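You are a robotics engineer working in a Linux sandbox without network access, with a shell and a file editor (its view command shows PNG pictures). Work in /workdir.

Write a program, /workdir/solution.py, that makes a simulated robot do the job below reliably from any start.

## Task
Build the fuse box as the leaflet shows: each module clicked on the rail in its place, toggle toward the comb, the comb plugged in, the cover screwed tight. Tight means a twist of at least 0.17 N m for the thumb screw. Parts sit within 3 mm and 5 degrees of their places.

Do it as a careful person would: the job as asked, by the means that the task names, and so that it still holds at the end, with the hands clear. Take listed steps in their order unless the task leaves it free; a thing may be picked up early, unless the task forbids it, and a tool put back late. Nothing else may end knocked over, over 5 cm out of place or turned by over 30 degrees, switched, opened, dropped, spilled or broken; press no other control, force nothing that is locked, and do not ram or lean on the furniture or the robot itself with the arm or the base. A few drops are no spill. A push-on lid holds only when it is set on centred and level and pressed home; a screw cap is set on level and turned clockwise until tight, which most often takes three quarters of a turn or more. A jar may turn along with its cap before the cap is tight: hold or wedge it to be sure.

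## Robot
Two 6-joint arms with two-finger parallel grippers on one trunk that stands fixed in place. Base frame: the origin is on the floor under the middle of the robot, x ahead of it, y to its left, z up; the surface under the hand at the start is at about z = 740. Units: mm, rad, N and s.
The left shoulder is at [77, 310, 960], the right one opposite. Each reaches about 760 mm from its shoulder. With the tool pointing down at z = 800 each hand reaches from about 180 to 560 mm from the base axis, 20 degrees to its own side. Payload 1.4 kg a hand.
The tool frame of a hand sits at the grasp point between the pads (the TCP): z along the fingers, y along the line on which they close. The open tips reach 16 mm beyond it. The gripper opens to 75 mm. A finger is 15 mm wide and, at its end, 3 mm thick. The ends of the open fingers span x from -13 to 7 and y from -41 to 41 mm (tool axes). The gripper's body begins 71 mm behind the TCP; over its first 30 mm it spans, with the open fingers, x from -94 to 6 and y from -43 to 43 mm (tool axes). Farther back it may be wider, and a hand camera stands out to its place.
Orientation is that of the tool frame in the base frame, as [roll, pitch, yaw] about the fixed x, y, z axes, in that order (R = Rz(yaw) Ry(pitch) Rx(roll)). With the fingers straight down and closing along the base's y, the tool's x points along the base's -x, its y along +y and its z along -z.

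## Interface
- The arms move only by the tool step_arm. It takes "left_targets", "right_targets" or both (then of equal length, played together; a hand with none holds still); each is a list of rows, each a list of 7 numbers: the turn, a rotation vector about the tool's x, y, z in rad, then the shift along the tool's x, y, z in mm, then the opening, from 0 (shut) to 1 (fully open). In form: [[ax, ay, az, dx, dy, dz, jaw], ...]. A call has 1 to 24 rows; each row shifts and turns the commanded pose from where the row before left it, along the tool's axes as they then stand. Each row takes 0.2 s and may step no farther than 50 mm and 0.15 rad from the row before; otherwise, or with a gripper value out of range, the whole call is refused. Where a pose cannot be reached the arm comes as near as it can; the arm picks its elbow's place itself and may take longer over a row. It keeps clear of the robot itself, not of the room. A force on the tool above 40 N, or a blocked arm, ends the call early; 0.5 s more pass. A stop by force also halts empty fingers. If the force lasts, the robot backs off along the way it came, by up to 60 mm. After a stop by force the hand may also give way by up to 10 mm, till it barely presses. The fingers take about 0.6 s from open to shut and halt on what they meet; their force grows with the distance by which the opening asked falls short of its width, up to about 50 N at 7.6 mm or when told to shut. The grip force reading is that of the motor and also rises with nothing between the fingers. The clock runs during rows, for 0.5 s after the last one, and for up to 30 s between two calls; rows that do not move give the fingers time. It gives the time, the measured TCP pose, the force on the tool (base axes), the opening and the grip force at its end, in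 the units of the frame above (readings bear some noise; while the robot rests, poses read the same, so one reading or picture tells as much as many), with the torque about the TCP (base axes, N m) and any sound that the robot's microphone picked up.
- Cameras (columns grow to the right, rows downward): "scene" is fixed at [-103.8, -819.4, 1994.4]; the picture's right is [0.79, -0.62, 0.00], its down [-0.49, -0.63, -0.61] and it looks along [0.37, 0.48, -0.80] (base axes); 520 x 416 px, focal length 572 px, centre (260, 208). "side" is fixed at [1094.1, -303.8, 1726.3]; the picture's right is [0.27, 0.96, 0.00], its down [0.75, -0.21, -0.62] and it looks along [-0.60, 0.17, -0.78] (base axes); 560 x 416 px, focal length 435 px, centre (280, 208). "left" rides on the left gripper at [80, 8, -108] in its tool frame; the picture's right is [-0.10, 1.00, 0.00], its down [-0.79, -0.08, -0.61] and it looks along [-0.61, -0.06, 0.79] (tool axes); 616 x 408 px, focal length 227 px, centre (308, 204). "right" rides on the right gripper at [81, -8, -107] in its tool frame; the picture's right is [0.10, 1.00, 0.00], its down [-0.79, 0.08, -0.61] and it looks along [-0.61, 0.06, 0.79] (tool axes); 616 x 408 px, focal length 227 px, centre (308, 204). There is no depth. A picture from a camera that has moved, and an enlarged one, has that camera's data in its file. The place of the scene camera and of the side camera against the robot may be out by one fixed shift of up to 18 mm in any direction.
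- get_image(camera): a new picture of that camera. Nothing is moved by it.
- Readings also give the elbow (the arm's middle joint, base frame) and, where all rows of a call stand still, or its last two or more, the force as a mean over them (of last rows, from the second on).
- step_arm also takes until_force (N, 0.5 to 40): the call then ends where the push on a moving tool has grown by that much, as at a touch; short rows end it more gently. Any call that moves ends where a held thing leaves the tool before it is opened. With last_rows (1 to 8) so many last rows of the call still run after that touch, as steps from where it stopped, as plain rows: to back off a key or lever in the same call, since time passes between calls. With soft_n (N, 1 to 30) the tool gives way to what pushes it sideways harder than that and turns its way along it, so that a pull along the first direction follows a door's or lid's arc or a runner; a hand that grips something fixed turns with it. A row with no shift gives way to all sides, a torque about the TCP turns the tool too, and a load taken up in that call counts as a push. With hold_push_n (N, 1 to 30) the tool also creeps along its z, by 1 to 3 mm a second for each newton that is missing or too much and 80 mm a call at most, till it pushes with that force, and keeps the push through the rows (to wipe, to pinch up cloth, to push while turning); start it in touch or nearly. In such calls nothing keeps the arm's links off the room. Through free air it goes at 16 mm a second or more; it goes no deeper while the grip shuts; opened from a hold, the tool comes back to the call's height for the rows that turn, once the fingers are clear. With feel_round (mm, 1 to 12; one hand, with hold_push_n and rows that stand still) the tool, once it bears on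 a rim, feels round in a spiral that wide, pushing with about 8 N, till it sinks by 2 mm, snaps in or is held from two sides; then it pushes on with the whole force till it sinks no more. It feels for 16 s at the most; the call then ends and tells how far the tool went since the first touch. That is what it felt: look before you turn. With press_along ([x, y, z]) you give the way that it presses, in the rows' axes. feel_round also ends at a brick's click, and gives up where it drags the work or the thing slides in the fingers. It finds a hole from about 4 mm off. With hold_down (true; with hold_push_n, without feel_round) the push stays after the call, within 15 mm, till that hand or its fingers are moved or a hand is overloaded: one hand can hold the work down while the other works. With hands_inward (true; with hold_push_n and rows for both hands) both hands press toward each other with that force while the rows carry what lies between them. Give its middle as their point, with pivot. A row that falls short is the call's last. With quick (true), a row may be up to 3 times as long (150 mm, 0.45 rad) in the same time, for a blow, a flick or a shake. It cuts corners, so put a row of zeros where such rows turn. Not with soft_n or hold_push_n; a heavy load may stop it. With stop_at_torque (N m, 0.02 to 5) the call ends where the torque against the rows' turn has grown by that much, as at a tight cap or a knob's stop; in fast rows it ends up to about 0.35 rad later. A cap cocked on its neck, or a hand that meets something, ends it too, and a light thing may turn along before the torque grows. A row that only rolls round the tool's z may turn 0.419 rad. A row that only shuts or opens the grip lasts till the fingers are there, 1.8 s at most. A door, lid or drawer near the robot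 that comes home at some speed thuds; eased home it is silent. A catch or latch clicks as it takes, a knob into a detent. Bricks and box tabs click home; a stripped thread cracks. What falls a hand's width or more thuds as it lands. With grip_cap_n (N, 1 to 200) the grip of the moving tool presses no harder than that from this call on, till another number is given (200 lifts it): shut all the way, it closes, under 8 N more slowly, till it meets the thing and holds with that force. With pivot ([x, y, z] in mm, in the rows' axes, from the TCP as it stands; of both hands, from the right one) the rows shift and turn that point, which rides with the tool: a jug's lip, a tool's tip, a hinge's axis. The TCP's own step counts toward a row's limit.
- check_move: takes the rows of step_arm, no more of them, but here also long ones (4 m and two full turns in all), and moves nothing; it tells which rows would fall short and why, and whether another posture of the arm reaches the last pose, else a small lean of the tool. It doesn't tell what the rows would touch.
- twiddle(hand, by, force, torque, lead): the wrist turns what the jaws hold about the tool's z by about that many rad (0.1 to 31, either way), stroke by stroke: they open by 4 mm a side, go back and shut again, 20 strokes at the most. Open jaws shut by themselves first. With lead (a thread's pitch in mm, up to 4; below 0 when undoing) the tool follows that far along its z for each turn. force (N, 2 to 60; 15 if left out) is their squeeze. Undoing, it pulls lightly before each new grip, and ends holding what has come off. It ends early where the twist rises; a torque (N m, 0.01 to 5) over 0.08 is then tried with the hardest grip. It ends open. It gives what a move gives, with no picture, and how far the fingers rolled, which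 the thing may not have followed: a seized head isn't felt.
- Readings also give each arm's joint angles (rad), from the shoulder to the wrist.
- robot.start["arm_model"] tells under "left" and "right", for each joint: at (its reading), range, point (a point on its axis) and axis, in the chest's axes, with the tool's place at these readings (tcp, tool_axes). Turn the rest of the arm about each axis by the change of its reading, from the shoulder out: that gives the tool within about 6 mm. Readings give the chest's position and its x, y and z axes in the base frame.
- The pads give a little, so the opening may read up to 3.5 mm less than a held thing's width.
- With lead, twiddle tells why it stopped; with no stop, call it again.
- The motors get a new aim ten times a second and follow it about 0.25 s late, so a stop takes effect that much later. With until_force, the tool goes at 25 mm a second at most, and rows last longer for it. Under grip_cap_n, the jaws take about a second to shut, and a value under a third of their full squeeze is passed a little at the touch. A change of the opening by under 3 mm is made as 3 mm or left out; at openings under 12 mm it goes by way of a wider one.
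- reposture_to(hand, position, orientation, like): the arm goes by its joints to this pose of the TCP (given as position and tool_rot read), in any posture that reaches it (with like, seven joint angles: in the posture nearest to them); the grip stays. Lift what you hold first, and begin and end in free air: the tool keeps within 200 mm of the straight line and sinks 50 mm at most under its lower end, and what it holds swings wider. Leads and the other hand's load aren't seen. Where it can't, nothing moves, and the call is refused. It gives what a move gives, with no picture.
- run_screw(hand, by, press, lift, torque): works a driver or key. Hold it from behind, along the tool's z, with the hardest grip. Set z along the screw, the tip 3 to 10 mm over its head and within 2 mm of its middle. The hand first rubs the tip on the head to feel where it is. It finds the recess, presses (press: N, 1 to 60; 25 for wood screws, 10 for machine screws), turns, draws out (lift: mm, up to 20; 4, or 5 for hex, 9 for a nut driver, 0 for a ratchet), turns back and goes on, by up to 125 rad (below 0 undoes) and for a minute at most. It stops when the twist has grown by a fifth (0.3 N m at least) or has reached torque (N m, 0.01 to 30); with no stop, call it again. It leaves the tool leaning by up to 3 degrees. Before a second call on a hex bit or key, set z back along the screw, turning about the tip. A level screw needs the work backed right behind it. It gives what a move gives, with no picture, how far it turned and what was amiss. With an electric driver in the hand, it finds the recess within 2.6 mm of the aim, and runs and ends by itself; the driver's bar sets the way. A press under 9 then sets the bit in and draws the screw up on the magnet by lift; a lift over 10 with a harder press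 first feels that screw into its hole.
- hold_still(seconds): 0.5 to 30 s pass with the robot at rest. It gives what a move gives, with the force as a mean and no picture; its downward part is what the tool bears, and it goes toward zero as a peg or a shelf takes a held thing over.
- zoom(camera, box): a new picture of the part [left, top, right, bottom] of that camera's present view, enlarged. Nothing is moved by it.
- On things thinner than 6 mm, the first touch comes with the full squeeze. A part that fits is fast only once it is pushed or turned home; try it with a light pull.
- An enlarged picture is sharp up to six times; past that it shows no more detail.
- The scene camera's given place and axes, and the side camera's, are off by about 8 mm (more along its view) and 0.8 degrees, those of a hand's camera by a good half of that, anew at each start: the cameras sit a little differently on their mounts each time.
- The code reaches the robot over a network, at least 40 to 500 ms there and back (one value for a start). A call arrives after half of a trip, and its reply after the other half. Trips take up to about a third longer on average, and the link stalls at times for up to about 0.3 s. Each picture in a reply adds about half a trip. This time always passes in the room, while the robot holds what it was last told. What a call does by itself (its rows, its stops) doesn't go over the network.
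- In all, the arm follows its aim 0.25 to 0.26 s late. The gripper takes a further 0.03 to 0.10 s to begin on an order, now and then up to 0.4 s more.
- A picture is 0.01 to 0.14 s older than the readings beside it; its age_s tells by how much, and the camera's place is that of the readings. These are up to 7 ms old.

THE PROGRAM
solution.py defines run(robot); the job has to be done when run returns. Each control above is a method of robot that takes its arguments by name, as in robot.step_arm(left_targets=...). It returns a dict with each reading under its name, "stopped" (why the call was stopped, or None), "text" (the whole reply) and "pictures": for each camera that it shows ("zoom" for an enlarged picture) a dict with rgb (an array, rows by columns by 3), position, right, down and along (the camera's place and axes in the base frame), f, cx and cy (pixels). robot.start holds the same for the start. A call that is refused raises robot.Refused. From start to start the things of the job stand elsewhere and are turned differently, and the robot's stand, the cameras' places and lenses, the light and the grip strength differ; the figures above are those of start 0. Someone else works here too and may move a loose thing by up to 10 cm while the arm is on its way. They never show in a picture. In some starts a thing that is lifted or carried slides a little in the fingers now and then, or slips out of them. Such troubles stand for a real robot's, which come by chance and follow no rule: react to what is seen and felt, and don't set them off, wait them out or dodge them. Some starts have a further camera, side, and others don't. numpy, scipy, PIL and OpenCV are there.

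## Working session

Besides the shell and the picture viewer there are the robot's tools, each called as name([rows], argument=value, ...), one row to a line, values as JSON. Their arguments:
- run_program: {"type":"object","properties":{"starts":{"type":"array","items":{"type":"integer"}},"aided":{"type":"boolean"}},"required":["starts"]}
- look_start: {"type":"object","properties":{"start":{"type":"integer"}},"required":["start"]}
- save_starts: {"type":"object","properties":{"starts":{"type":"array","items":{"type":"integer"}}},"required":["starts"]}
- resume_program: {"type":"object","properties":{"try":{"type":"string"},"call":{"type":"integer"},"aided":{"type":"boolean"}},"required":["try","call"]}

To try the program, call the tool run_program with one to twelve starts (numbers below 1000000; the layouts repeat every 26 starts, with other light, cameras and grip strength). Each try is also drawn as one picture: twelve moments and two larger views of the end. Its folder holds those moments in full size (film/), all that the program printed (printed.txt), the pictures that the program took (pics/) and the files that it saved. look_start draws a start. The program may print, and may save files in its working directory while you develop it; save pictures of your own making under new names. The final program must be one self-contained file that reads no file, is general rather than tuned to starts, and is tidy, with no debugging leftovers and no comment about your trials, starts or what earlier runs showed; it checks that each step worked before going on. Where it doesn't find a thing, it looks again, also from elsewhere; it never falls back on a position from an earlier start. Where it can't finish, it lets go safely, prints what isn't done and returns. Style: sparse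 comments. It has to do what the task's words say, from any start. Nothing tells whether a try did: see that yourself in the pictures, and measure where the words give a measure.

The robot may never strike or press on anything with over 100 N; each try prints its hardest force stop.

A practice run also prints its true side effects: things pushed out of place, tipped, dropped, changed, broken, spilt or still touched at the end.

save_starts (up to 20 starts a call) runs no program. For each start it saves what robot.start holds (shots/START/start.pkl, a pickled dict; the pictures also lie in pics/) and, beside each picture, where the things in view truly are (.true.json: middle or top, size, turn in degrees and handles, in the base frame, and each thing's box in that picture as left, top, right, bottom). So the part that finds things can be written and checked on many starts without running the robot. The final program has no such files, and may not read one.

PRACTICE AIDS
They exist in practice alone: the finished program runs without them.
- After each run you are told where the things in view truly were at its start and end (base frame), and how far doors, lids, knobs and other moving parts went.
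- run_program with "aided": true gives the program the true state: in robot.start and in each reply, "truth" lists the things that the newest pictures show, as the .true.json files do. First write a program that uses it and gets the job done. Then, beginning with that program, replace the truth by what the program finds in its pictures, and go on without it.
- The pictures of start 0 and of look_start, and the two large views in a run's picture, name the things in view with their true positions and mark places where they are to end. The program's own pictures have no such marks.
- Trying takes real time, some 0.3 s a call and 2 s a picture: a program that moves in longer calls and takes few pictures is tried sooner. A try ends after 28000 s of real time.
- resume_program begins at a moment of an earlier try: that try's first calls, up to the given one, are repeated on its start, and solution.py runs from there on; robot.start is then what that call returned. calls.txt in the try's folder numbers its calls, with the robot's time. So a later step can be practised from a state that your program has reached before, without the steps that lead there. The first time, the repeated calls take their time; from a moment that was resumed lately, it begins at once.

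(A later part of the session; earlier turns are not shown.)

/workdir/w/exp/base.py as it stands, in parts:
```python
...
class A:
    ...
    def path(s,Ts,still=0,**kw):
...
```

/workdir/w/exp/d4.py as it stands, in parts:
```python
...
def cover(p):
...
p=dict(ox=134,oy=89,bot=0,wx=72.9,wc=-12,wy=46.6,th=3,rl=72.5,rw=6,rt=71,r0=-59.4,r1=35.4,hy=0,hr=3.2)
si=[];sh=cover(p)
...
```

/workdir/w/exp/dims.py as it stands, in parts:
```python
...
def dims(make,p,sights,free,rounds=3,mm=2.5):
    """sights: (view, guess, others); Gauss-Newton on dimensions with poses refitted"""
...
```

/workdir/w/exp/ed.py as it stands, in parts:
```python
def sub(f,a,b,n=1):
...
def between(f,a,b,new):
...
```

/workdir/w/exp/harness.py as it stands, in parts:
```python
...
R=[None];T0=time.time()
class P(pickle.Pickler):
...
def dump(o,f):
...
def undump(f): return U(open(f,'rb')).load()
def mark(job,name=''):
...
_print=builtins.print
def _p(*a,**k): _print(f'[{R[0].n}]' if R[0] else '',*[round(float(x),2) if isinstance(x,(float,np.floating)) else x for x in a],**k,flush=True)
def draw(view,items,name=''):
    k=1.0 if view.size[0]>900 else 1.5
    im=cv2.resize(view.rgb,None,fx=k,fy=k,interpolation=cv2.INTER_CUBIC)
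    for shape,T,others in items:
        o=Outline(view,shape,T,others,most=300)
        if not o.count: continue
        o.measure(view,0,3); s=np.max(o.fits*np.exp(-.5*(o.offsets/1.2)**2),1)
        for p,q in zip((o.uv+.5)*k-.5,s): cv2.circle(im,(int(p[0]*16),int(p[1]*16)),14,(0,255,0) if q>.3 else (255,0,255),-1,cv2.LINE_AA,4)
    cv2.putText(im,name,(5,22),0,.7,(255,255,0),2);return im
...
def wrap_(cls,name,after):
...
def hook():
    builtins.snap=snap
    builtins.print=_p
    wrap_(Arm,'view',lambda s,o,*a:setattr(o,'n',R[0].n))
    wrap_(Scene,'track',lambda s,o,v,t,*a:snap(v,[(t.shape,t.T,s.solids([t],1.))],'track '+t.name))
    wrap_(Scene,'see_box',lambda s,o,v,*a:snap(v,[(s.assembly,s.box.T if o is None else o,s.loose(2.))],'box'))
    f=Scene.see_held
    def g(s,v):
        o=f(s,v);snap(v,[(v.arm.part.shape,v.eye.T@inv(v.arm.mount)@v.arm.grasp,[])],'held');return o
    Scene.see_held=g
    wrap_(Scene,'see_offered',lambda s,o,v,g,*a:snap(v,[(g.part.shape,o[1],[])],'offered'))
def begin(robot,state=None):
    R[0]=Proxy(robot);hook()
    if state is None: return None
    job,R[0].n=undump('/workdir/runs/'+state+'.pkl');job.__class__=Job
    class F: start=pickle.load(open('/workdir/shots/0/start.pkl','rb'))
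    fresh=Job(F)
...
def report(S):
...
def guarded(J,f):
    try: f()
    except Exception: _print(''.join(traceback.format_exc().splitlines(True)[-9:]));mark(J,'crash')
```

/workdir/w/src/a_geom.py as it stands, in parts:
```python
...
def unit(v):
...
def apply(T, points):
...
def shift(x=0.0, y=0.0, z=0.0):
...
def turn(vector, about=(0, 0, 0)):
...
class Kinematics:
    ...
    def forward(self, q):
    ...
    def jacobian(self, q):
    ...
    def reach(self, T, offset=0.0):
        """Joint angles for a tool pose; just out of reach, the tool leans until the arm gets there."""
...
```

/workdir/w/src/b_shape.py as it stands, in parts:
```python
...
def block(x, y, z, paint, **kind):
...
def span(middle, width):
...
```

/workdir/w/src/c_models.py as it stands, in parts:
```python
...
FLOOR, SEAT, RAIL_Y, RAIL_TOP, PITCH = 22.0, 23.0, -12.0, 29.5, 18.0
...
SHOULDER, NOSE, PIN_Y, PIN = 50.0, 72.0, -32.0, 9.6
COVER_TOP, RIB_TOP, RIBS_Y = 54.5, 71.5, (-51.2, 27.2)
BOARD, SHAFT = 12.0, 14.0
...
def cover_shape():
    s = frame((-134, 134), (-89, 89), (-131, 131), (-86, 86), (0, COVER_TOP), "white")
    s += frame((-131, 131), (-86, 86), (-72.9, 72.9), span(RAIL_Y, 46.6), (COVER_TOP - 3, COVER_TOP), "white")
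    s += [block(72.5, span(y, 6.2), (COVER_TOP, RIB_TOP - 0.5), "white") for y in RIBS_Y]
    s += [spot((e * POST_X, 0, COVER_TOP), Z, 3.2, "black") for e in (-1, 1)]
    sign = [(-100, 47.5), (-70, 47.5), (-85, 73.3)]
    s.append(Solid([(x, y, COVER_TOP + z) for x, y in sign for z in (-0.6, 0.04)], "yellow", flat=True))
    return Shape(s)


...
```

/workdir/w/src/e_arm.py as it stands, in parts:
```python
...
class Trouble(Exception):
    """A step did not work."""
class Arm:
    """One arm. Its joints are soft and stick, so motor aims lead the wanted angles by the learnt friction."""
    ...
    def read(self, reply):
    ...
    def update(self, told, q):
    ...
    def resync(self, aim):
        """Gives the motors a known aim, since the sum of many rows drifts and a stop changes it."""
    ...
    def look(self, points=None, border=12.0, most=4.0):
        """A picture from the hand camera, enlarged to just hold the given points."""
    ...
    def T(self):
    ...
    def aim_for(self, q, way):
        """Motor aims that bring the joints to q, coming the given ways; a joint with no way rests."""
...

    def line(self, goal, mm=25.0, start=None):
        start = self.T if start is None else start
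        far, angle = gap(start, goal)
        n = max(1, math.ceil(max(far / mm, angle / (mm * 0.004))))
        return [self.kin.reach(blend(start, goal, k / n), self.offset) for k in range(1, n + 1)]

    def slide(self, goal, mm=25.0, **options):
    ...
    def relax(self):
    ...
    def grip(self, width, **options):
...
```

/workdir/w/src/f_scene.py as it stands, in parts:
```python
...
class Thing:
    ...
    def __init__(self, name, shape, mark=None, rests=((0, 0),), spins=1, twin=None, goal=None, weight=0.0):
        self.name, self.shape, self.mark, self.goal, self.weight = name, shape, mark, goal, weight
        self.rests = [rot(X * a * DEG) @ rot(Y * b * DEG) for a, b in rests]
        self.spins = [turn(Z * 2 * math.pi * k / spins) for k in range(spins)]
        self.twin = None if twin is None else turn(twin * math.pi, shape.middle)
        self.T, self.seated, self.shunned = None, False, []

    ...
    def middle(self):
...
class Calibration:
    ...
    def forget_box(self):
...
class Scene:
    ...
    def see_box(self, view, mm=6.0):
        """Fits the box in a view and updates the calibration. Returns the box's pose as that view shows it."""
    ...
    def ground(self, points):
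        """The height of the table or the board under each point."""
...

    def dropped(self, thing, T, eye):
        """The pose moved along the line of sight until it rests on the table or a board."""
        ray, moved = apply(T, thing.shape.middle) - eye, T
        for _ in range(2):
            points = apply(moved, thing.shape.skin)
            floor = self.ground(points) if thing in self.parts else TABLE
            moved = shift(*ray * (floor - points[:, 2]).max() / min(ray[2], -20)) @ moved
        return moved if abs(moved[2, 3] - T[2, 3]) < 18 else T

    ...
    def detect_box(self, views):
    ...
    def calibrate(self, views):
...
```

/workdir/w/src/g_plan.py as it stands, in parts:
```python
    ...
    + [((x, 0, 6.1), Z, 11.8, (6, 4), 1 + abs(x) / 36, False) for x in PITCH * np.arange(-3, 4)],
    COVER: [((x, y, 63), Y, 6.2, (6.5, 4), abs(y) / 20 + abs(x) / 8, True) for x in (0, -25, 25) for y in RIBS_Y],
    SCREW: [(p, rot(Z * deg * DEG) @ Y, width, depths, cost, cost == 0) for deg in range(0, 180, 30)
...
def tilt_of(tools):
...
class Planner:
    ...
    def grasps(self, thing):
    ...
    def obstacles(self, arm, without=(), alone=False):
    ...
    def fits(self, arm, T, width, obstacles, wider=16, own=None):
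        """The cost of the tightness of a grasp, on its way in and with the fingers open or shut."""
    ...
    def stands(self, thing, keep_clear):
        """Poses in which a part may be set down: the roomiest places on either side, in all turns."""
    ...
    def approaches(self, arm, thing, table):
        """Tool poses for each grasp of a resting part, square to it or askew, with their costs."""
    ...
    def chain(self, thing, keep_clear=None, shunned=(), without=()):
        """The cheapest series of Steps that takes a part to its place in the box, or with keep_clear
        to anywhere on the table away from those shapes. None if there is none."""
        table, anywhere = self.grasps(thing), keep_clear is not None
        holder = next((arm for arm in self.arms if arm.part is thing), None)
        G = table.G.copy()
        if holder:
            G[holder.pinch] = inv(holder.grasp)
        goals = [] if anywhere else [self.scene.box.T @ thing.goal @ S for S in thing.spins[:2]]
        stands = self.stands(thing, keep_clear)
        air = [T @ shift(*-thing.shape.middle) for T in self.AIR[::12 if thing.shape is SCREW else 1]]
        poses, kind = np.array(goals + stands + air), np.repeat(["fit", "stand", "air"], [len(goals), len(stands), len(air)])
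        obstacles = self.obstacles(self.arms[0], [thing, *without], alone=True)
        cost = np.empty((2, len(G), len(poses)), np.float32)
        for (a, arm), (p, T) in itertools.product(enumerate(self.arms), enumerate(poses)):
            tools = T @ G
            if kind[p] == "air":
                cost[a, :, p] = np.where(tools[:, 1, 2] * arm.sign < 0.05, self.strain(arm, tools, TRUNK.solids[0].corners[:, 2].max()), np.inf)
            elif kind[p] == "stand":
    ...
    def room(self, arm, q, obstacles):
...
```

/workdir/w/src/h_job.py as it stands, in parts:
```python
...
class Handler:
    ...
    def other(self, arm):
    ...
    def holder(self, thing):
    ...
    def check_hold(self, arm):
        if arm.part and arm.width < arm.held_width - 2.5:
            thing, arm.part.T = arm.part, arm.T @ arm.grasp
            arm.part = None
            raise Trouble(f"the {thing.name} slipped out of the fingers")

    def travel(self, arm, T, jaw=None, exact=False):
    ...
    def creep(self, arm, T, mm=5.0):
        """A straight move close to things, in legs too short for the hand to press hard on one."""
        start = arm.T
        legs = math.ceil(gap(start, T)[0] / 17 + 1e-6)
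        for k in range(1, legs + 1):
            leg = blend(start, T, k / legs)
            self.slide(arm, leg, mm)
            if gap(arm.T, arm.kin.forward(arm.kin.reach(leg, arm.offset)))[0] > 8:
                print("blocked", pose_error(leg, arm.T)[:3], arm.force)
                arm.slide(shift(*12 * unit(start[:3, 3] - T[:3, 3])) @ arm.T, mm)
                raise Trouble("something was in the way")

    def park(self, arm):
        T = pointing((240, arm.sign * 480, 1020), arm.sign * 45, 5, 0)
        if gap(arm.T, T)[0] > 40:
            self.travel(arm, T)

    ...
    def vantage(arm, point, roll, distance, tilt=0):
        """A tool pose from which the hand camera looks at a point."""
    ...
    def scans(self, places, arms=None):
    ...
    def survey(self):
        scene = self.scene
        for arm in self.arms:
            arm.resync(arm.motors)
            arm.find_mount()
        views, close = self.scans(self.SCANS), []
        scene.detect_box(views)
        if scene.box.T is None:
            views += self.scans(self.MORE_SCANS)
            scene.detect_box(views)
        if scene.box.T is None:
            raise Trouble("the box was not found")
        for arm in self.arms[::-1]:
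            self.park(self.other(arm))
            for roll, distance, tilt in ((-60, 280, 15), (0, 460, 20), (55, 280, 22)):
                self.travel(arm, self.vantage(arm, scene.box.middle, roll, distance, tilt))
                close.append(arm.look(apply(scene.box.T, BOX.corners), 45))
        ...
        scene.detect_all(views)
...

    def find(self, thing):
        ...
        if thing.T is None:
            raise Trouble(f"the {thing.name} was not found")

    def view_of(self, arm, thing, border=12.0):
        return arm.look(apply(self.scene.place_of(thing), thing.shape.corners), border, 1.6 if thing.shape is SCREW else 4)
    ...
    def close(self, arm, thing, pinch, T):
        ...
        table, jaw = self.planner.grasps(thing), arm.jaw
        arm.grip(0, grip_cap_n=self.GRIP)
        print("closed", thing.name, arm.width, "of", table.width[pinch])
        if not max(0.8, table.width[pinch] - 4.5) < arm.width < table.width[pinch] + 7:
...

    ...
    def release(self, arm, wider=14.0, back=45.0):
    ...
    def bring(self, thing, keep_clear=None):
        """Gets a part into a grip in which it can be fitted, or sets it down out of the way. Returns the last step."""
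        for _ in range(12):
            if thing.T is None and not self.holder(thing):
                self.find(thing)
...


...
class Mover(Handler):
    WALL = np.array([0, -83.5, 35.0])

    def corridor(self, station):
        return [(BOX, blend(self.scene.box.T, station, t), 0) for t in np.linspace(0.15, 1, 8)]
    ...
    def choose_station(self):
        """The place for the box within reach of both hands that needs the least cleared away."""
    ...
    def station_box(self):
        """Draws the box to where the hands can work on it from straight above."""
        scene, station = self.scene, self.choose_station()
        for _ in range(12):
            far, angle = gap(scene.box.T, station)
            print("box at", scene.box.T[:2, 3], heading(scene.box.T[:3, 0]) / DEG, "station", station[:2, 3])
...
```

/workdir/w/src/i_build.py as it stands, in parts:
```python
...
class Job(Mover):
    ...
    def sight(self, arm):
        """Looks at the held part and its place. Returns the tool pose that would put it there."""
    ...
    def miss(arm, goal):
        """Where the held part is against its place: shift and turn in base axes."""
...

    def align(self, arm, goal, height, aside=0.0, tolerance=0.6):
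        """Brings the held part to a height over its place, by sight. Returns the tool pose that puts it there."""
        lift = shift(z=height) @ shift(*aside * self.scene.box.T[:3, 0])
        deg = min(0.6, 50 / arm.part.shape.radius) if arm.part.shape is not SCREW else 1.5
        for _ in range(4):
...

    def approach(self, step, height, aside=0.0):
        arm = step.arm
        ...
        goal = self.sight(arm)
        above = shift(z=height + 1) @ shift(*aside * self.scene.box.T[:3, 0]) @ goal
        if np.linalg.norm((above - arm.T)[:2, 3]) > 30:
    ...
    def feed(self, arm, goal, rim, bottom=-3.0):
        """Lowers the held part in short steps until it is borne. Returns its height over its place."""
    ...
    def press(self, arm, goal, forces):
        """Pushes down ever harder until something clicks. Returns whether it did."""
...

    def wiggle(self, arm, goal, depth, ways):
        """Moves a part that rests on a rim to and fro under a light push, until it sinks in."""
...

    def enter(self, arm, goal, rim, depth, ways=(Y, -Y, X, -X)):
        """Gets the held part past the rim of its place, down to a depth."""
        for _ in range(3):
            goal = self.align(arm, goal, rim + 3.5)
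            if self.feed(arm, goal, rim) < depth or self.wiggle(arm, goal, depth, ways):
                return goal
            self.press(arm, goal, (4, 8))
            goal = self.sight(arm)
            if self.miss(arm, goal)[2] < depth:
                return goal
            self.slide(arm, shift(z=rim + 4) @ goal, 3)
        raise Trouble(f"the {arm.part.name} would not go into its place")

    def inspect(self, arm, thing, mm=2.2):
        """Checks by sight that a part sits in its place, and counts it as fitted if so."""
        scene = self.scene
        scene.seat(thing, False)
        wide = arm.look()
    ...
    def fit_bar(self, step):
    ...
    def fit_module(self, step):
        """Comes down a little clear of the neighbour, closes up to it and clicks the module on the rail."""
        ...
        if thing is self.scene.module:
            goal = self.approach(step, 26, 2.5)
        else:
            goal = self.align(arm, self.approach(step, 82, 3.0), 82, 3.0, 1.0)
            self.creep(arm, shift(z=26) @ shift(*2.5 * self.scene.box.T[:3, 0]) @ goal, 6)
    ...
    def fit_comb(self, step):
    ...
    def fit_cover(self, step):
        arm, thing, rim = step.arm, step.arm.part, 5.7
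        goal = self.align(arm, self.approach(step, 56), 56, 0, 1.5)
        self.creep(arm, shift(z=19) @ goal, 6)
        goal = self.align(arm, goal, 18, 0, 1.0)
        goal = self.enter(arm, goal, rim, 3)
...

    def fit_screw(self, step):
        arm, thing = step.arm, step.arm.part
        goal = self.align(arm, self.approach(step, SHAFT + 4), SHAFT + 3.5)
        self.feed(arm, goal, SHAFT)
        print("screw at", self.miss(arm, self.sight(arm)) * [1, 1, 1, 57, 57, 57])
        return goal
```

View /workdir/w/o.png

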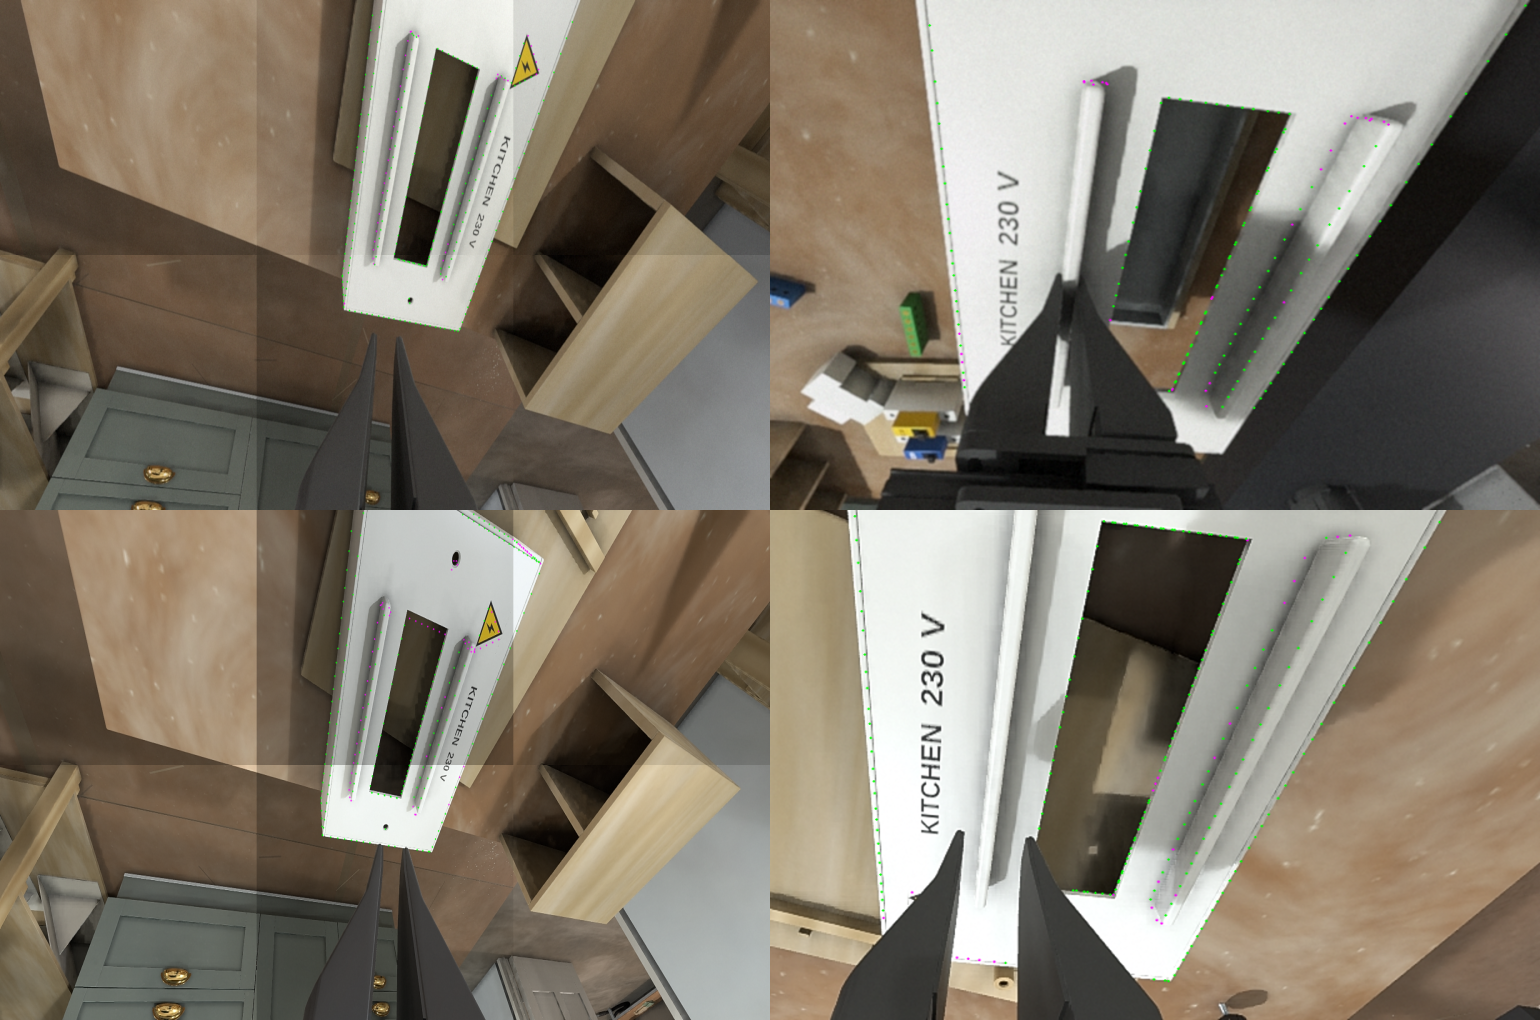

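```bash
cd /workdir/w/exp; sed -i '/^for k in range(3): p=dims/,$d' d4.py; cat >> d4.py <<'E'
for th in (1.5,2.5,3.5):
    p.update(th=th,r0=-59,r1=35,rt=72.5,rl=73,wy=46.6,wx=72.9)
    q=dims(cover,p,si[1:6]+si[7:],['wx','wc','wy','rl','rt','oy','hr'],4,1.5)
E
python d4.py; cat p1.py; cat > v2.py <<'E'
from harness import *
class Rb: pass
J,n=undump('/workdir/runs/029_start9/state303.pkl');S=J.scene;P=J.planner
report(S);th=S.bars[1];tb=P.grasps(th);a=J.arms[0];print(a.offset*1000)
print(apply(th.T,th.shape.corners)[:,2].min(),S.ground(th.middle[None]))
tools,cost=P.approaches(a,th,tb);print(np.isfinite(cost).sum())
ob=P.obstacles(a,[th],alone=True)
for i in np.argsort(cost.ravel())[:12]:
    g,v=np.unravel_index(i,cost.shape)
    if np.isfinite(cost[g,v]): print(g,v,tb.width[g],tb.point[g],round(cost[g,v],1),tilt_of(tools[g,v]).round(),P.fits(a,tools[g,v],tb.width[g],ob,own=(th.shape,th.T)))
E
python v2.py
```

```text
0.67 0.7 0.61 0.54 0.54 0.52 0.5 0.74 0.64 score 0.679 {'wx': 74.28, 'wc': -12.65, 'wy': 46.72, 'rl': 75.45, 'rt': 73.58, 'oy': 89.9, 'hr': 2.19}
score 0.665 {'wx': 74.6, 'wc': -12.71, 'wy': 47.25, 'rl': 75.54, 'rt': 73.33, 'oy': 89.83, 'hr': 2.67}
score 0.658 {'wx': 75.03, 'wc': -12.85, 'wy': 47.65, 'rl': 75.84, 'rt': 73.54, 'oy': 89.91, 'hr': 2.89}
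from t4 import *
from g_plan import *
np.set_printoptions(precision=0)
def world(s,seed=None):
    r=Fake();r.start=load(s);S=Scene(r);T=truth(s);rng=np.random.default_rng(seed)
    def get(n): return [t for t in T if t['name']==n]
    def put(th,t,R):
        yaw=t['yaw']*DEG if seed is None or th in [S.box]+S.boards+S.breakers else rng.uniform(0,7)
        th.T=th.resting(rot(Z*yaw)@R,t['centre']);th.T[2,3]+=(S.ground(apply(th.T,th.shape.skin)).max()-740)*(th in S.parts)
    put(S.box,get('fuse box')[0],np.eye(3))
    for th in S.boards:
        if get(th.name): put(th,get(th.name)[0],np.eye(3))
    if S.boards[1].T is None: S.boards[1].T=pose([*get('fuse box cover')[0]['centre'][:2]+np.array([0,70]),740],S.box.T[:3,:3])
    for th,n in zip(S.bars,('neutral bar','earth bar')): t=get(n)[0];put(th,t,th.rests[t['tilt']>50])
    put(S.module,get('earth leakage module')[0],S.module.rests[rng.integers(2) if seed else s%2])
    L=get('rail breaker');mx=np.mean([u['centre'][0] for u in L]);L.sort(key=lambda t:(t['centre'][0]>mx,t['centre'][1]))
    for th,k in zip(S.breakers,(2,1,5,0,4,3)): put(th,L[k],np.eye(3))
    t=get('busbar comb')[0];put(S.comb,t,S.comb.rests[1 if t['tilt']<20 else 2 if t['tilt']>120 else 0])
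    put(S.cover,get('fuse box cover')[0],np.eye(3))
    for th,t in zip(S.screws,get('thumb screw')): put(th,t,th.rests[{0:0,180:1,90:3}[t['tilt']]])
    return S
def show(P,th,c):
    if c is None: return 'NONE'
    tb=P.grasps(th);T=th.T;o=''
    for arm,g,tool,Q,kind in c:
        k=angle_between(tool[:3,1],(T@tb.G[g])[:3,1])/DEG
        o+=f'{arm.name[0].upper()}w{tb.width[g]:.0f}t{angle_between(tool[:3,2],-Z)/DEG:.0f}'+(f'k{k:.0f}' if k>1 else '')+f'>{kind[0]}{angle_between((Q@tb.G[g])[:3,2],-Z)/DEG:.0f} ';T=Q
    return o.strip()
if __name__=='__main__':
  tables={}
  for s in [int(x) for x in sys.argv[1:]]:
    S=world(s);P=Planner(S);P.tables=tables;y=S.box.T[1,3];S.box.T=pose([335,np.clip(y+100,0,30),740],rot(Z*-90*DEG));t0=time.time();o=[]
    for th in S.parts:
        if clearance([(th.shape,th.T)],[(BOX,S.box.T)])<15: th.T=shift(*(sorted([Q[:3,3] for Q in P.stands(th,None)],key=lambda p:np.linalg.norm(p-th.middle))[0]-th.middle)[:2])@th.T
    for th in S.parts:
        t1=time.time();c=P.chain(th);r=show(P,th,c);th.seated=True
        if c is None or (th is S.cover and len(c)>1) or len(c)>2 and th is not S.module or time.time()-t1>3: o.append(f'{th.name[:3]+th.name[-3:]}[{r}]'+(f'{time.time()-t1:.0f}s' if time.time()-t1>3 else ''))
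    print(s,*o,round(time.time()-t0),flush=True)
  print({len(t.G) for t in tables.values()})
   box [339.4 -23.3 784.8] up [0. 0. 1.] yaw -90.50712172640895
   breaker board [528.4 278.2 749. ] up [0. 0. 1.] yaw -87.06529935267154
   cover board [ 547.1 -469.7  754. ] up [0. 0. 1.] yaw -102.04800373974078
   blue bar [396.6  20.8 774.5] up [ 0. -0.  1.] yaw -90.39095261047389
   green bar [698.4 390.3 743.9] up [ 0.  1. -0.] yaw 138.02654450424743
   earth leakage module [329.3 479.2 758.4] up [1. 0. 0.] yaw 10.039660237369866
   orange breaker [438.1 199.3 791.1] up [-0. -0.  1.] yaw -87.09654852487036
   blue breaker [552.8 253.5 791. ] up [-0. -0.  1.] yaw -87.26562955658477
   blue breaker [430.  345.1 791.2] up [-0. -0.  1.] yaw -86.8910513345335
   yellow breaker [555.5 205.3 790.7] up [-0. -0.  1.] yaw -87.31072519858782
   yellow breaker [433.  295.6 792. ] up [-0. -0.  1.] yaw -87.2487946231802
   red breaker [435.6 247.4 791.2] up [-0. -0.  1.] yaw -87.14452193986742
   comb [ 299.2 -360.4  748.7] up [-0.  1. -0.] yaw 59.50060196627705
   cover [ 584.  -562.   785.9] up [ 0. -0.  1.] yaw -44.56291746680785
   thumb screw [ 342.  -494.8  752.9] up [-0.  1.  0.] yaw -12.914313225857923
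   thumb screw [ 697.  -396.4  769. ] up [0. 0. 1.] yaw 23.6705811887594
[ -5.8  13.3 -17.2 -20.6   8.8  78.6]
737.7915387788132 [740.]
0
```

```bash
cd /workdir/w/exp; python - <<'E'
from ed import *
sub('c_models.py','COVER_TOP, RIB_TOP, RIBS_Y = 54.5, 71.5, (-51.2, 27.2)','COVER_TOP, RIB_TOP, RIBS_Y = 54.5, 72.5, (-59.0, 35.0)')
sub('c_models.py','block(72.5, span(y, 6.2), (COVER_TOP, RIB_TOP - 0.5), "white")','block(73.5, span(y, 6.2), (COVER_TOP, RIB_TOP), "white")')
sub('c_models.py','span(RAIL_Y, 46.6), (COVER_TOP - 3, COVER_TOP)','span(RAIL_Y, 46.6), (COVER_TOP - 2.4, COVER_TOP)')
sub('g_plan.py','COVER: [((x, y, 63), Y, 6.2, (6.5, 4)','COVER: [((x, y, 63.5), Y, 6.2, (6, 4)')
sub('g_plan.py','''            G[holder.pinch] = inv(holder.grasp)
''','''            G[holder.pinch] = inv(holder.grasp)
        else:
            self.scene.put_on_ground(thing)
''')
sub('f_scene.py','''    def dropped(self''','''    def put_on_ground(self, thing):
        points = apply(thing.T, thing.shape.skin)
        sunk = (self.ground(points) - points[:, 2]).max()
        if abs(sunk) < 6:
            thing.T = shift(z=sunk) @ thing.T

    def dropped(self''')
sub('e_arm.py','''    def line(self''','''    def arc(self, mm):
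        """The motion that raises the tool by the shoulder alone."""
        points, axes, _ = self.kin.chain(self.q)
        return turn(axes[1] * mm / self.kin.jacobian(self.q)[2, 1], points[1])

    def dip(self, mm):
        """Lowers the tool on that arc, which the friction of the other joints cannot spoil."""
        step = -mm / self.kin.jacobian(self.q)[2, 1] * np.eye(6)[1]
        return self.send([self.aim_for(self.q + share * step, np.sign(step)) for share in (0, 0.5, 1)], still=1)

    def line(self''')
between('h_job.py','''            if gap(arm.T, arm.kin.forward(arm.kin.reach(leg''','''    def park''','''            way = unit(T[:3, 3] - start[:3, 3])
            behind = arm.kin.forward(arm.kin.reach(leg, arm.offset))[:3, 3] - arm.T[:3, 3]
            if behind @ way > 9:
                print("blocked", behind, arm.force)
                arm.slide(shift(*-12 * way) @ arm.T, mm)
                raise Trouble("something was in the way")

''')
sub('h_job.py','''        arm.grip(0, grip_cap_n=self.GRIP)
''','''        if arm.grip(0, grip_cap_n=self.GRIP):
            arm.grip(0)
''')
sub('h_job.py','''            thing, arm.part.T = arm.part, arm.T @ arm.grasp
            arm.part = None
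''','''            thing, arm.part.T = arm.part, arm.T @ arm.grasp
            arm.part, thing.lost = None, True
''')
sub('h_job.py','if thing.T is None and not self.holder(thing):','if (thing.T is None or thing.lost) and not self.holder(thing):')
sub('h_job.py','''            raise Trouble(f"the {thing.name} was not found")
''','''            raise Trouble(f"the {thing.name} was not found")
        thing.lost = False
''')
sub('f_scene.py','self.T, self.seated, self.shunned = None, False, []','self.T, self.seated, self.lost, self.shunned = None, False, False, []')
# build
between('i_build.py','    def align','        deg = min','''    def align(self, arm, goal, height, aside=(0, 0, 0), tolerance=0.6, arc=0.0):
        """Brings the held part to a height over its place, by sight. Returns the tool pose that puts it there."""
        lift = arm.arc(arc) @ shift(z=height) @ shift(*self.scene.box.T[:3, :3] @ aside)
''')
sub('i_build.py','def approach(self, step, height, aside=0.0):','def approach(self, step, height, aside=(0, 0, 0)):')
sub('i_build.py','shift(*aside * self.scene.box.T[:3, 0]) @ goal','shift(*self.scene.box.T[:3, :3] @ aside) @ goal')
sub('i_build.py','self.approach(step, 26, 2.5)','self.approach(step, 26, 2.5 * X)')
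sub('i_build.py','self.approach(step, 82, 3.0), 82, 3.0, 1.0)','self.approach(step, 85, 3 * X), 83, 3 * X, 1.0)')
sub('i_build.py','56, 0, 1.5)','56, tolerance=1.5)')
sub('i_build.py','18, 0, 1.0)','18, tolerance=1.0)')
between('i_build.py','    def wiggle','    def inspect','''    def enter(self, arm, goal, rim, depth, ways=(Y, -Y, X, -X)):
        """Gets the held part past the rim of its place, down to a depth. Where it stays on the rim, tries beside."""
        for aside in [0 * Y, 0 * Y] + [mm * way for mm in (0.8, 1.5) for way in ways]:
            goal = self.align(arm, goal, rim, aside, 0.5, 3.0)
            arm.dip(5.5)
            print("  dip", aside, self.miss(arm, goal) * [1, 1, 1, 57, 57, 57], arm.force)
            if self.feed(arm, goal, rim) < depth:
                return goal
            self.press(arm, goal, (3, 6))
            goal = self.sight(arm)
            print("  stuck", self.miss(arm, goal) * [1, 1, 1, 57, 57, 57])
            if self.miss(arm, goal)[2] < depth:
                return goal
            self.slide(arm, shift(z=rim + 4) @ goal, 3)
        raise Trouble(f"the {arm.part.name} would not go into its place")

''')
between('i_build.py','    def fit_screw',None,'''    def fit_screw(self, step):
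        arm, thing = step.arm, step.arm.part
        rim = SHAFT if self.scene.cover.seated else SHAFT - 3
        goal = self.enter(arm, self.approach(step, rim + 6), rim, rim - 2.5)
        print("screw at", self.miss(arm, self.sight(arm)) * [1, 1, 1, 57, 57, 57])
        for k in range(4):
            arm.relax()
            arm.read(arm.robot.twiddle(hand=arm.name, by=12.6, force=15, torque=0.22, lead=0.7))
            arm.jaw, arm.part = arm.width, None
            arm.resync(arm.motors)
            thing.T = self.scene.box.T @ thing.goal @ shift(z=4)
            try:
                self.inspect(arm, thing)
            except Trouble as why:
                print(why)

    def back_off(self, arm):
        """Draws a hand out from among things: a held part straight up, empty fingers back first."""
        arm.resync(arm.motors)
        arm.relax()
        for k in range(8):
            if self.planner.room(arm, arm.q, self.planner.obstacles(arm)) > 16:
                break
            try:
                self.creep(arm, shift(z=16) @ arm.T if arm.part or k > 1 else arm.T @ shift(z=-16))
            except Trouble:
                if arm.part:
                    self.release(arm, 8)

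    def find_box(self):
        """Makes sure of where the box stands."""
        scene = self.scene
        arm = next(arm for arm in self.arms if not arm.part)
        self.park(self.other(arm))
        self.travel(arm, self.vantage(arm, scene.box.middle, 0, 380))
        if scene.see_box(arm.look(), 25) is None:
            views, last = self.scans(self.SCANS, [arm]), scene.box.T
            scene.box.T = None
            scene.detect_box(views)
            if scene.box.T is None:
                scene.box.T = last
                raise Trouble("the box was not found")
            scene.calibration.forget_box()
            scene.calibrate(views)

    def install(self, thing):
        scene = self.scene
        step = self.bring(thing)
        if thing in scene.bars:
            self.fit_bar(step)
        elif thing in scene.screws:
            self.fit_screw(step)
        elif thing is scene.comb:
            self.fit_comb(step)
        elif thing is scene.cover:
            self.fit_cover(step)
        else:
            self.fit_module(step)

    def build(self):
        """Fits the parts in the leaflet's order, and tries again after a mishap."""
        shaken = False
        for thing in self.scene.parts:
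            for _ in range(5):
                if thing.seated:
                    break
                try:
                    if shaken:
                        for arm in self.arms:
                            self.back_off(arm)
                        self.find_box()
                    shaken = False
                    if not self.holder(thing):
                        self.station_box()
                    self.install(thing)
                except Trouble as why:
                    print(f"TROUBLE Trying again: {why}.")
                    shaken = True
            if not thing.seated:
                raise Trouble(f"the {thing.name} could not be fitted")
''')
sub('h_job.py','''        scene, station = self.scene, self.choose_station()
        for _ in range(12):
''','''        scene = self.scene
        if self.station is not None and gap(scene.box.T, self.station)[0] < 40 and gap(scene.box.T, self.station)[1] < 12 * DEG:
            return
        station = self.station = self.choose_station()
        for _ in range(12):
''')
sub('h_job.py','''    WALL = np.array([0, -83.5, 35.0])
''','''    WALL = np.array([0, -83.5, 35.0])
    station = None
''')
H='/workdir/w/exp/harness.py'
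between(H,'def _p(','def draw','''LOGF=[None];BRIEF=[]
def _p(*a,**k):
    if LOGF[0] is None: LOGF[0]=open('log.txt','w')
    a=[round(float(x),2) if isinstance(x,(float,np.floating)) else x for x in a]
    _print(f'[{R[0].n}]' if R[0] else '',*a,**k,flush=True,file=LOGF[0])
    if str(a[0]).startswith(('TROUBLE','STOP')): BRIEF.append(f'[{R[0].n}]'+' '.join(map(str,a)).replace('TROUBLE Trying again:','')[:70])
''')
sub(H,"    builtins.print=_p\n","""    builtins.print=_p
    fs=Arm.send
    def send(s,aims,*a,**k):
        m0,a0,l0=s.motors.copy(),s.aim.copy(),s.lead.copy();o=fs(s,aims,*a,**k)
        with open('moves.pkl','ab') as h: pickle.dump((R[0].n,s.name,sys._getframe(1).f_code.co_name,s.part and s.part.name,m0,a0,np.array(aims),s.motors,s.aim,l0,s.force,o),h)
        return o
    Arm.send=send
    wrap_(Job,'install',lambda s,o,t:mark(s,t.name))
    fb=Job.back_off
    def bo(s,a):
        if a.name=='left': mark(s,'trouble')
        fb(s,a)
    Job.back_off=bo
""")
sub(H,"""    except Exception: _print(''.join(traceback.format_exc().splitlines(True)[-9:]));mark(J,'crash')""","""    except Exception: e=traceback.format_exc();print(e);mark(J,'crash');BRIEF.append(' '.join(l.strip()[-70:] for l in e.splitlines()[-4:] if '^' not in l))
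    _print('seated',sum(t.seated for t in J.scene.parts),*BRIEF[-6:],sep='|')""")
E
cat > /workdir/solution.py <<'E'
import sys;sys.path[:0]=['/workdir/w/exp']
from harness import *
def run(robot):
    begin(robot);J=Job(R[0]);S=J.scene
    def f():
        J.survey();mark(J,'survey');J.station_box();mark(J,'station')
        if int(os.getcwd().split('start')[-1].strip('/')) in (2,):
            st=J.bring(S.screws[0]);mark(J,'holding');J.fit_screw(st);mark(J,'screw')
            return
        J.build()
    guarded(J,f)
E
cd /workdir; python -c "
import sys;sys.path[:0]=['/workdir/w/exp']
import harness"; python -m pyflakes w/src/*.py 2>/dev/null | grep -v "may be undefined\|unable to detect" | head
```

```text
(no output)
```

run_program(starts=[0,2,6,9,13])

```text
start 0: the program ran to its end; ended at 664 s after 452 calls; force stops 0; side effects: none; picture: runs/030_start0/film.png
truly, at the start (base frame, mm): fuse box middle [613.0, -129.0, 785.0], turned -88.0 degrees; neutral bar middle [628.0, 413.0, 754.0], turned -138.0 degrees; earth bar middle [695.0, 91.0, 754.0], turned -92.0 degrees; busbar comb middle [425.0, -260.0, 756.0], turned -73.0 degrees; fuse box cover middle [596.0, -546.0, 785.0], turned -93.0 degrees; earth leakage module middle [581.0, 152.0, 766.0], turned -97.0 degrees; rail breaker middle [405.0, 229.0, 792.0], turned -97.0 degrees; rail breaker middle [422.0, 372.0, 792.0], turned -97.0 degrees; rail breaker middle [527.0, 263.0, 792.0], turned -97.0 degrees; rail breaker middle [521.0, 215.0, 792.0], turned -97.0 degrees; rail breaker middle [417.0, 324.0, 792.0], turned -97.0 degrees; rail breaker middle [411.0, 277.0, 792.0], turned -97.0 degrees; thumb screw middle [383.0, -149.0, 755.0], turned -94.0 degrees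; thumb screw middle [314.0, -272.0, 755.0], turned 6.0 degrees; cover board middle [516.0, -450.0, 754.0], turned -93.0 degrees; breaker board middle [508.0, 289.0, 749.0], turned -97.0 degrees
truly, at the end (base frame, mm): fuse box middle [333.0, -17.0, 785.0], turned -90.0 degrees; neutral bar middle [391.0, 30.0, 776.0], turned 90.0 degrees; earth bar middle [392.0, -62.0, 776.0], turned 91.0 degrees; busbar comb middle [264.0, -362.0, 749.0], turned 79.0 degrees; fuse box cover middle [596.0, -546.0, 785.0], turned -93.0 degrees; earth leakage module middle [343.0, 26.0, 806.0], turned -92.0 degrees; rail breaker middle [405.0, 229.0, 792.0], turned -97.0 degrees; rail breaker middle [422.0, 372.0, 792.0], turned -97.0 degrees; rail breaker middle [527.0, 263.0, 792.0], turned -97.0 degrees; rail breaker middle [521.0, 215.0, 792.0], turned -97.0 degrees; rail breaker middle [417.0, 324.0, 792.0], turned -97.0 degrees; rail breaker middle [411.0, 277.0, 792.0], turned -97.0 degrees; thumb screw middle [323.0, -363.0, 755.0], turned -105.0 degrees; thumb screw middle [314.0, -272.0, 755.0], turned 6.0 degrees; cover board middle [516.0, -450.0, 754.0], turned -93.0 degrees; breaker board middle [508.0, 289.0, 749.0], turned -97.0 degrees
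seated|2|[405]STOP right stopped in row 10 (right hand): the held thing left the too|[406] the earth leakage module slipped out of the fingers.|[440] found no way to handle the earth leakage module.|[446] found no way to handle the earth leakage module.|[452] found no way to handle the earth leakage module.|File "/workdir/w/src/i_build.py", line 252, in build raise Trouble(f"the {thing.name} could not be fitted") e_arm.Trouble: the earth leakage module could not be fitted

start 2: the program ran to its end; ended at 321 s after 187 calls; force stops 0; side effects: fb screw0 is still touched; picture: runs/030_start2/film.png
truly, at the start (base frame, mm): fuse box middle [620.0, -70.0, 785.0], turned -90.0 degrees; neutral bar middle [689.0, 144.0, 754.0], turned 166.0 degrees; earth bar middle [539.0, 178.0, 754.0], turned 91.0 degrees; busbar comb middle [417.0, -130.0, 749.0], turned -18.0 degrees; fuse box cover middle [514.0, -485.0, 788.0], turned -82.0 degrees; earth leakage module middle [635.0, 288.0, 770.0], turned -58.0 degrees; rail breaker middle [416.0, 265.0, 792.0], turned -85.0 degrees; rail breaker middle [403.0, 409.0, 792.0], turned -85.0 degrees; rail breaker middle [528.0, 323.0, 792.0], turned -85.0 degrees; rail breaker middle [532.0, 275.0, 792.0], turned -85.0 degrees; rail breaker middle [407.0, 361.0, 792.0], turned -85.0 degrees; rail breaker middle [411.0, 313.0, 792.0], turned -85.0 degrees; thumb screw middle [468.0, -260.0, 767.0], turned 63.0 degrees; thumb screw middle [565.0, -274.0, 767.0], turned 148.0 degrees; cover board middle [543.0, -384.0, 754.0], turned -88.0 degrees; breaker board middle [504.0, 345.0, 749.0], turned -85.0 degrees
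truly, at the end (base frame, mm): fuse box middle [359.0, 0.0, 785.0], turned -90.0 degrees; neutral bar middle [689.0, 144.0, 754.0], turned 166.0 degrees; earth bar middle [539.0, 178.0, 754.0], turned 91.0 degrees; busbar comb middle [313.0, -270.0, 749.0], turned 1.0 degrees; fuse box cover middle [514.0, -485.0, 788.0], turned -82.0 degrees; earth leakage module middle [635.0, 288.0, 770.0], turned -58.0 degrees; rail breaker middle [416.0, 265.0, 792.0], turned -85.0 degrees; rail breaker middle [403.0, 409.0, 792.0], turned -85.0 degrees; rail breaker middle [528.0, 323.0, 792.0], turned -85.0 degrees; rail breaker middle [532.0, 275.0, 792.0], turned -85.0 degrees; rail breaker middle [407.0, 361.0, 792.0], turned -85.0 degrees; rail breaker middle [411.0, 313.0, 792.0], turned -85.0 degrees; thumb screw middle [359.0, 110.0, 838.0], turned -31.0 degrees; thumb screw middle [565.0, -274.0, 767.0], turned 148.0 degrees; breaker board middle [504.0, 345.0, 749.0], turned -85.0 degrees
seated|0

start 6: the program ran to its end; ended at 1571 s after 1171 calls; force stops 0; side effects: none; picture: runs/030_start6/film.png
truly, at the start (base frame, mm): fuse box middle [670.0, -120.0, 785.0], turned -90.0 degrees; neutral bar middle [695.0, 324.0, 766.0], turned -43.0 degrees; earth bar middle [661.0, 444.0, 754.0], turned -68.0 degrees; busbar comb middle [476.0, -47.0, 749.0], turned -62.0 degrees; fuse box cover middle [508.0, -552.0, 788.0], turned -86.0 degrees; earth leakage module middle [608.0, 111.0, 758.0], turned 1.0 degrees; rail breaker middle [459.0, 224.0, 792.0], turned -88.0 degrees; rail breaker middle [454.0, 368.0, 792.0], turned -88.0 degrees; rail breaker middle [574.0, 276.0, 792.0], turned -88.0 degrees; rail breaker middle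 [576.0, 228.0, 792.0], turned -88.0 degrees; rail breaker middle [456.0, 320.0, 792.0], turned -88.0 degrees; rail breaker middle [457.0, 272.0, 792.0], turned -88.0 degrees; thumb screw middle [352.0, -198.0, 755.0], turned -93.0 degrees; thumb screw middle [361.0, -124.0, 755.0], turned -145.0 degrees; breaker board middle [551.0, 299.0, 749.0], turned -88.0 degrees
truly, at the end (base frame, mm): fuse box middle [331.0, 19.0, 785.0], turned -92.0 degrees; neutral bar middle [391.0, 63.0, 776.0], turned -92.0 degrees; earth bar middle [387.0, -29.0, 776.0], turned 88.0 degrees; busbar comb middle [294.0, -385.0, 749.0], turned 60.0 degrees; fuse box cover middle [508.0, -552.0, 788.0], turned -86.0 degrees; earth leakage module middle [321.0, 61.0, 807.0], turned -93.0 degrees; rail breaker middle [459.0, 224.0, 792.0], turned -88.0 degrees; rail breaker middle [454.0, 368.0, 792.0], turned -88.0 degrees; rail breaker middle [574.0, 276.0, 792.0], turned -88.0 degrees; rail breaker middle [576.0, 228.0, 792.0], turned -88.0 degrees; rail breaker middle [456.0, 320.0, 792.0], turned -88.0 degrees; rail breaker middle [457.0, 272.0, 792.0], turned -88.0 degrees; thumb screw middle [333.0, -192.0, 752.0], turned -85.0 degrees; thumb screw middle [356.0, -267.0, 755.0], turned -164.0 degrees; cover board middle [546.0, -460.0, 754.0], turned -99.0 degrees
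seated|2|[576] the earth leakage module would not go into its place.|[748] the earth leakage module was not found.|[889] the earth leakage module was not found.|[1030] the earth leakage module was not found.|[1171] the earth leakage module was not found.|File "/workdir/w/src/i_build.py", line 252, in build raise Trouble(f"the {thing.name} could not be fitted") e_arm.Trouble: the earth leakage module could not be fitted

start 9: the program ran to its end; ended at 557 s after 397 calls; force stops 0; side effects: none; picture: runs/030_start9/film.png
truly, at the start (base frame, mm): fuse box middle [608.0, -125.0, 785.0], turned -88.0 degrees; neutral bar middle [708.0, 225.0, 754.0], turned -96.0 degrees; earth bar middle [688.0, 392.0, 746.0], turned 138.0 degrees; busbar comb middle [354.0, -176.0, 749.0], turned -155.0 degrees; fuse box cover middle [584.0, -554.0, 788.0], turned -44.0 degrees; earth leakage module middle [636.0, 85.0, 758.0], turned -103.0 degrees; rail breaker middle [430.0, 200.0, 792.0], turned -87.0 degrees; rail breaker middle [421.0, 344.0, 792.0], turned -87.0 degrees; rail breaker middle [544.0, 255.0, 792.0], turned -87.0 degrees; rail breaker middle [547.0, 207.0, 792.0], turned -87.0 degrees; rail breaker middle [424.0, 296.0, 792.0], turned -87.0 degrees; rail breaker middle [427.0, 248.0, 792.0], turned -87.0 degrees; thumb screw middle [440.0, -134.0, 755.0], turned -119.0 degrees; thumb screw middle [703.0, -388.0, 767.0], turned -144.0 degrees; breaker board middle [520.0, 278.0, 749.0], turned -87.0 degrees
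truly, at the end (base frame, mm): fuse box middle [335.0, -17.0, 785.0], turned -89.0 degrees; neutral bar middle [393.0, 30.0, 776.0], turned 90.0 degrees; earth bar middle [680.0, 392.0, 746.0], turned 143.0 degrees; busbar comb middle [298.0, -357.0, 749.0], turned 60.0 degrees; fuse box cover middle [584.0, -554.0, 788.0], turned -44.0 degrees; earth leakage module middle [324.0, 479.0, 758.0], turned -140.0 degrees; rail breaker middle [430.0, 200.0, 792.0], turned -87.0 degrees; rail breaker middle [421.0, 344.0, 792.0], turned -87.0 degrees; rail breaker middle [544.0, 255.0, 792.0], turned -87.0 degrees; rail breaker middle [547.0, 207.0, 792.0], turned -87.0 degrees; rail breaker middle [424.0, 296.0, 792.0], turned -87.0 degrees; rail breaker middle [427.0, 248.0, 792.0], turned -87.0 degrees; thumb screw middle [264.0, -269.0, 755.0], turned -139.0 degrees; thumb screw middle [703.0, -388.0, 767.0], turned -144.0 degrees; cover board middle [540.0, -466.0, 754.0], turned -102.0 degrees; breaker board middle [520.0, 278.0, 749.0], turned -87.0 degrees
seated|1|[258] something was in the way.|[378] found no way to handle the green bar.|[385] found no way to handle the green bar.|[391] found no way to handle the green bar.|[397] found no way to handle the green bar.|File "/workdir/w/src/i_build.py", line 252, in build raise Trouble(f"the {thing.name} could not be fitted") e_arm.Trouble: the green bar could not be fitted

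start 13: the program ran to its end; ended at 1718 s after 1080 calls; force stops 0; side effects: fb rcd is still touched; picture: runs/030_start13/film.png
truly, at the start (base frame, mm): fuse box middle [595.0, -119.0, 785.0], turned -95.0 degrees; neutral bar middle [464.0, 429.0, 754.0], turned -134.0 degrees; earth bar middle [532.0, 151.0, 754.0], turned 26.0 degrees; busbar comb middle [358.0, -260.0, 749.0], turned -46.0 degrees; fuse box cover middle [618.0, -564.0, 785.0], turned 93.0 degrees; earth leakage module middle [689.0, 367.0, 766.0], turned 0.0 degrees; rail breaker middle [425.0, 208.0, 792.0], turned -90.0 degrees; rail breaker middle [425.0, 352.0, 792.0], turned -90.0 degrees; rail breaker middle [542.0, 256.0, 792.0], turned -90.0 degrees; rail breaker middle [542.0, 208.0, 792.0], turned -90.0 degrees; rail breaker middle [425.0, 304.0, 792.0], turned -90.0 degrees; rail breaker middle [425.0, 256.0, 792.0], turned -90.0 degrees; thumb screw middle [746.0, -350.0, 755.0], turned -153.0 degrees; thumb screw middle [425.0, -507.0, 767.0], turned -111.0 degrees; breaker board middle [520.0, 280.0, 749.0], turned -90.0 degrees; cover board middle [533.0, -471.0, 754.0], turned -82.0 degrees
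truly, at the end (base frame, mm): fuse box middle [340.0, 0.0, 785.0], turned -89.0 degrees; neutral bar middle [397.0, 48.0, 776.0], turned 91.0 degrees; earth bar middle [399.0, -45.0, 776.0], turned -89.0 degrees; busbar comb middle [358.0, -260.0, 749.0], turned -46.0 degrees; fuse box cover middle [618.0, -564.0, 785.0], turned 93.0 degrees; earth leakage module middle [326.0, 53.0, 807.0], turned -89.0 degrees; rail breaker middle [425.0, 208.0, 792.0], turned -90.0 degrees; rail breaker middle [425.0, 352.0, 792.0], turned -90.0 degrees; rail breaker middle [542.0, 256.0, 792.0], turned -90.0 degrees; rail breaker middle [542.0, 208.0, 792.0], turned -90.0 degrees; rail breaker middle [425.0, 304.0, 792.0], turned -90.0 degrees; rail breaker middle [425.0, 256.0, 792.0], turned -90.0 degrees; thumb screw middle [746.0, -350.0, 755.0], turned -153.0 degrees; thumb screw middle [425.0, -507.0, 767.0], turned -111.0 degrees; breaker board middle [520.0, 280.0, 749.0], turned -90.0 degrees; cover board middle [533.0, -471.0, 754.0], turned -82.0 degrees
seated|2|[487] the earth leakage module would not go into its place.|[648] the earth leakage module could not be lined up with its place.|[833] the earth leakage module would not go into its place.|[890] the earth leakage module could not be lined up with its place.|[1080] the earth leakage module would not go into its place.|File "/workdir/w/src/i_build.py", line 252, in build raise Trouble(f"the {thing.name} could not be fitted") e_arm.Trouble: the earth leakage module could not be fitted
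```

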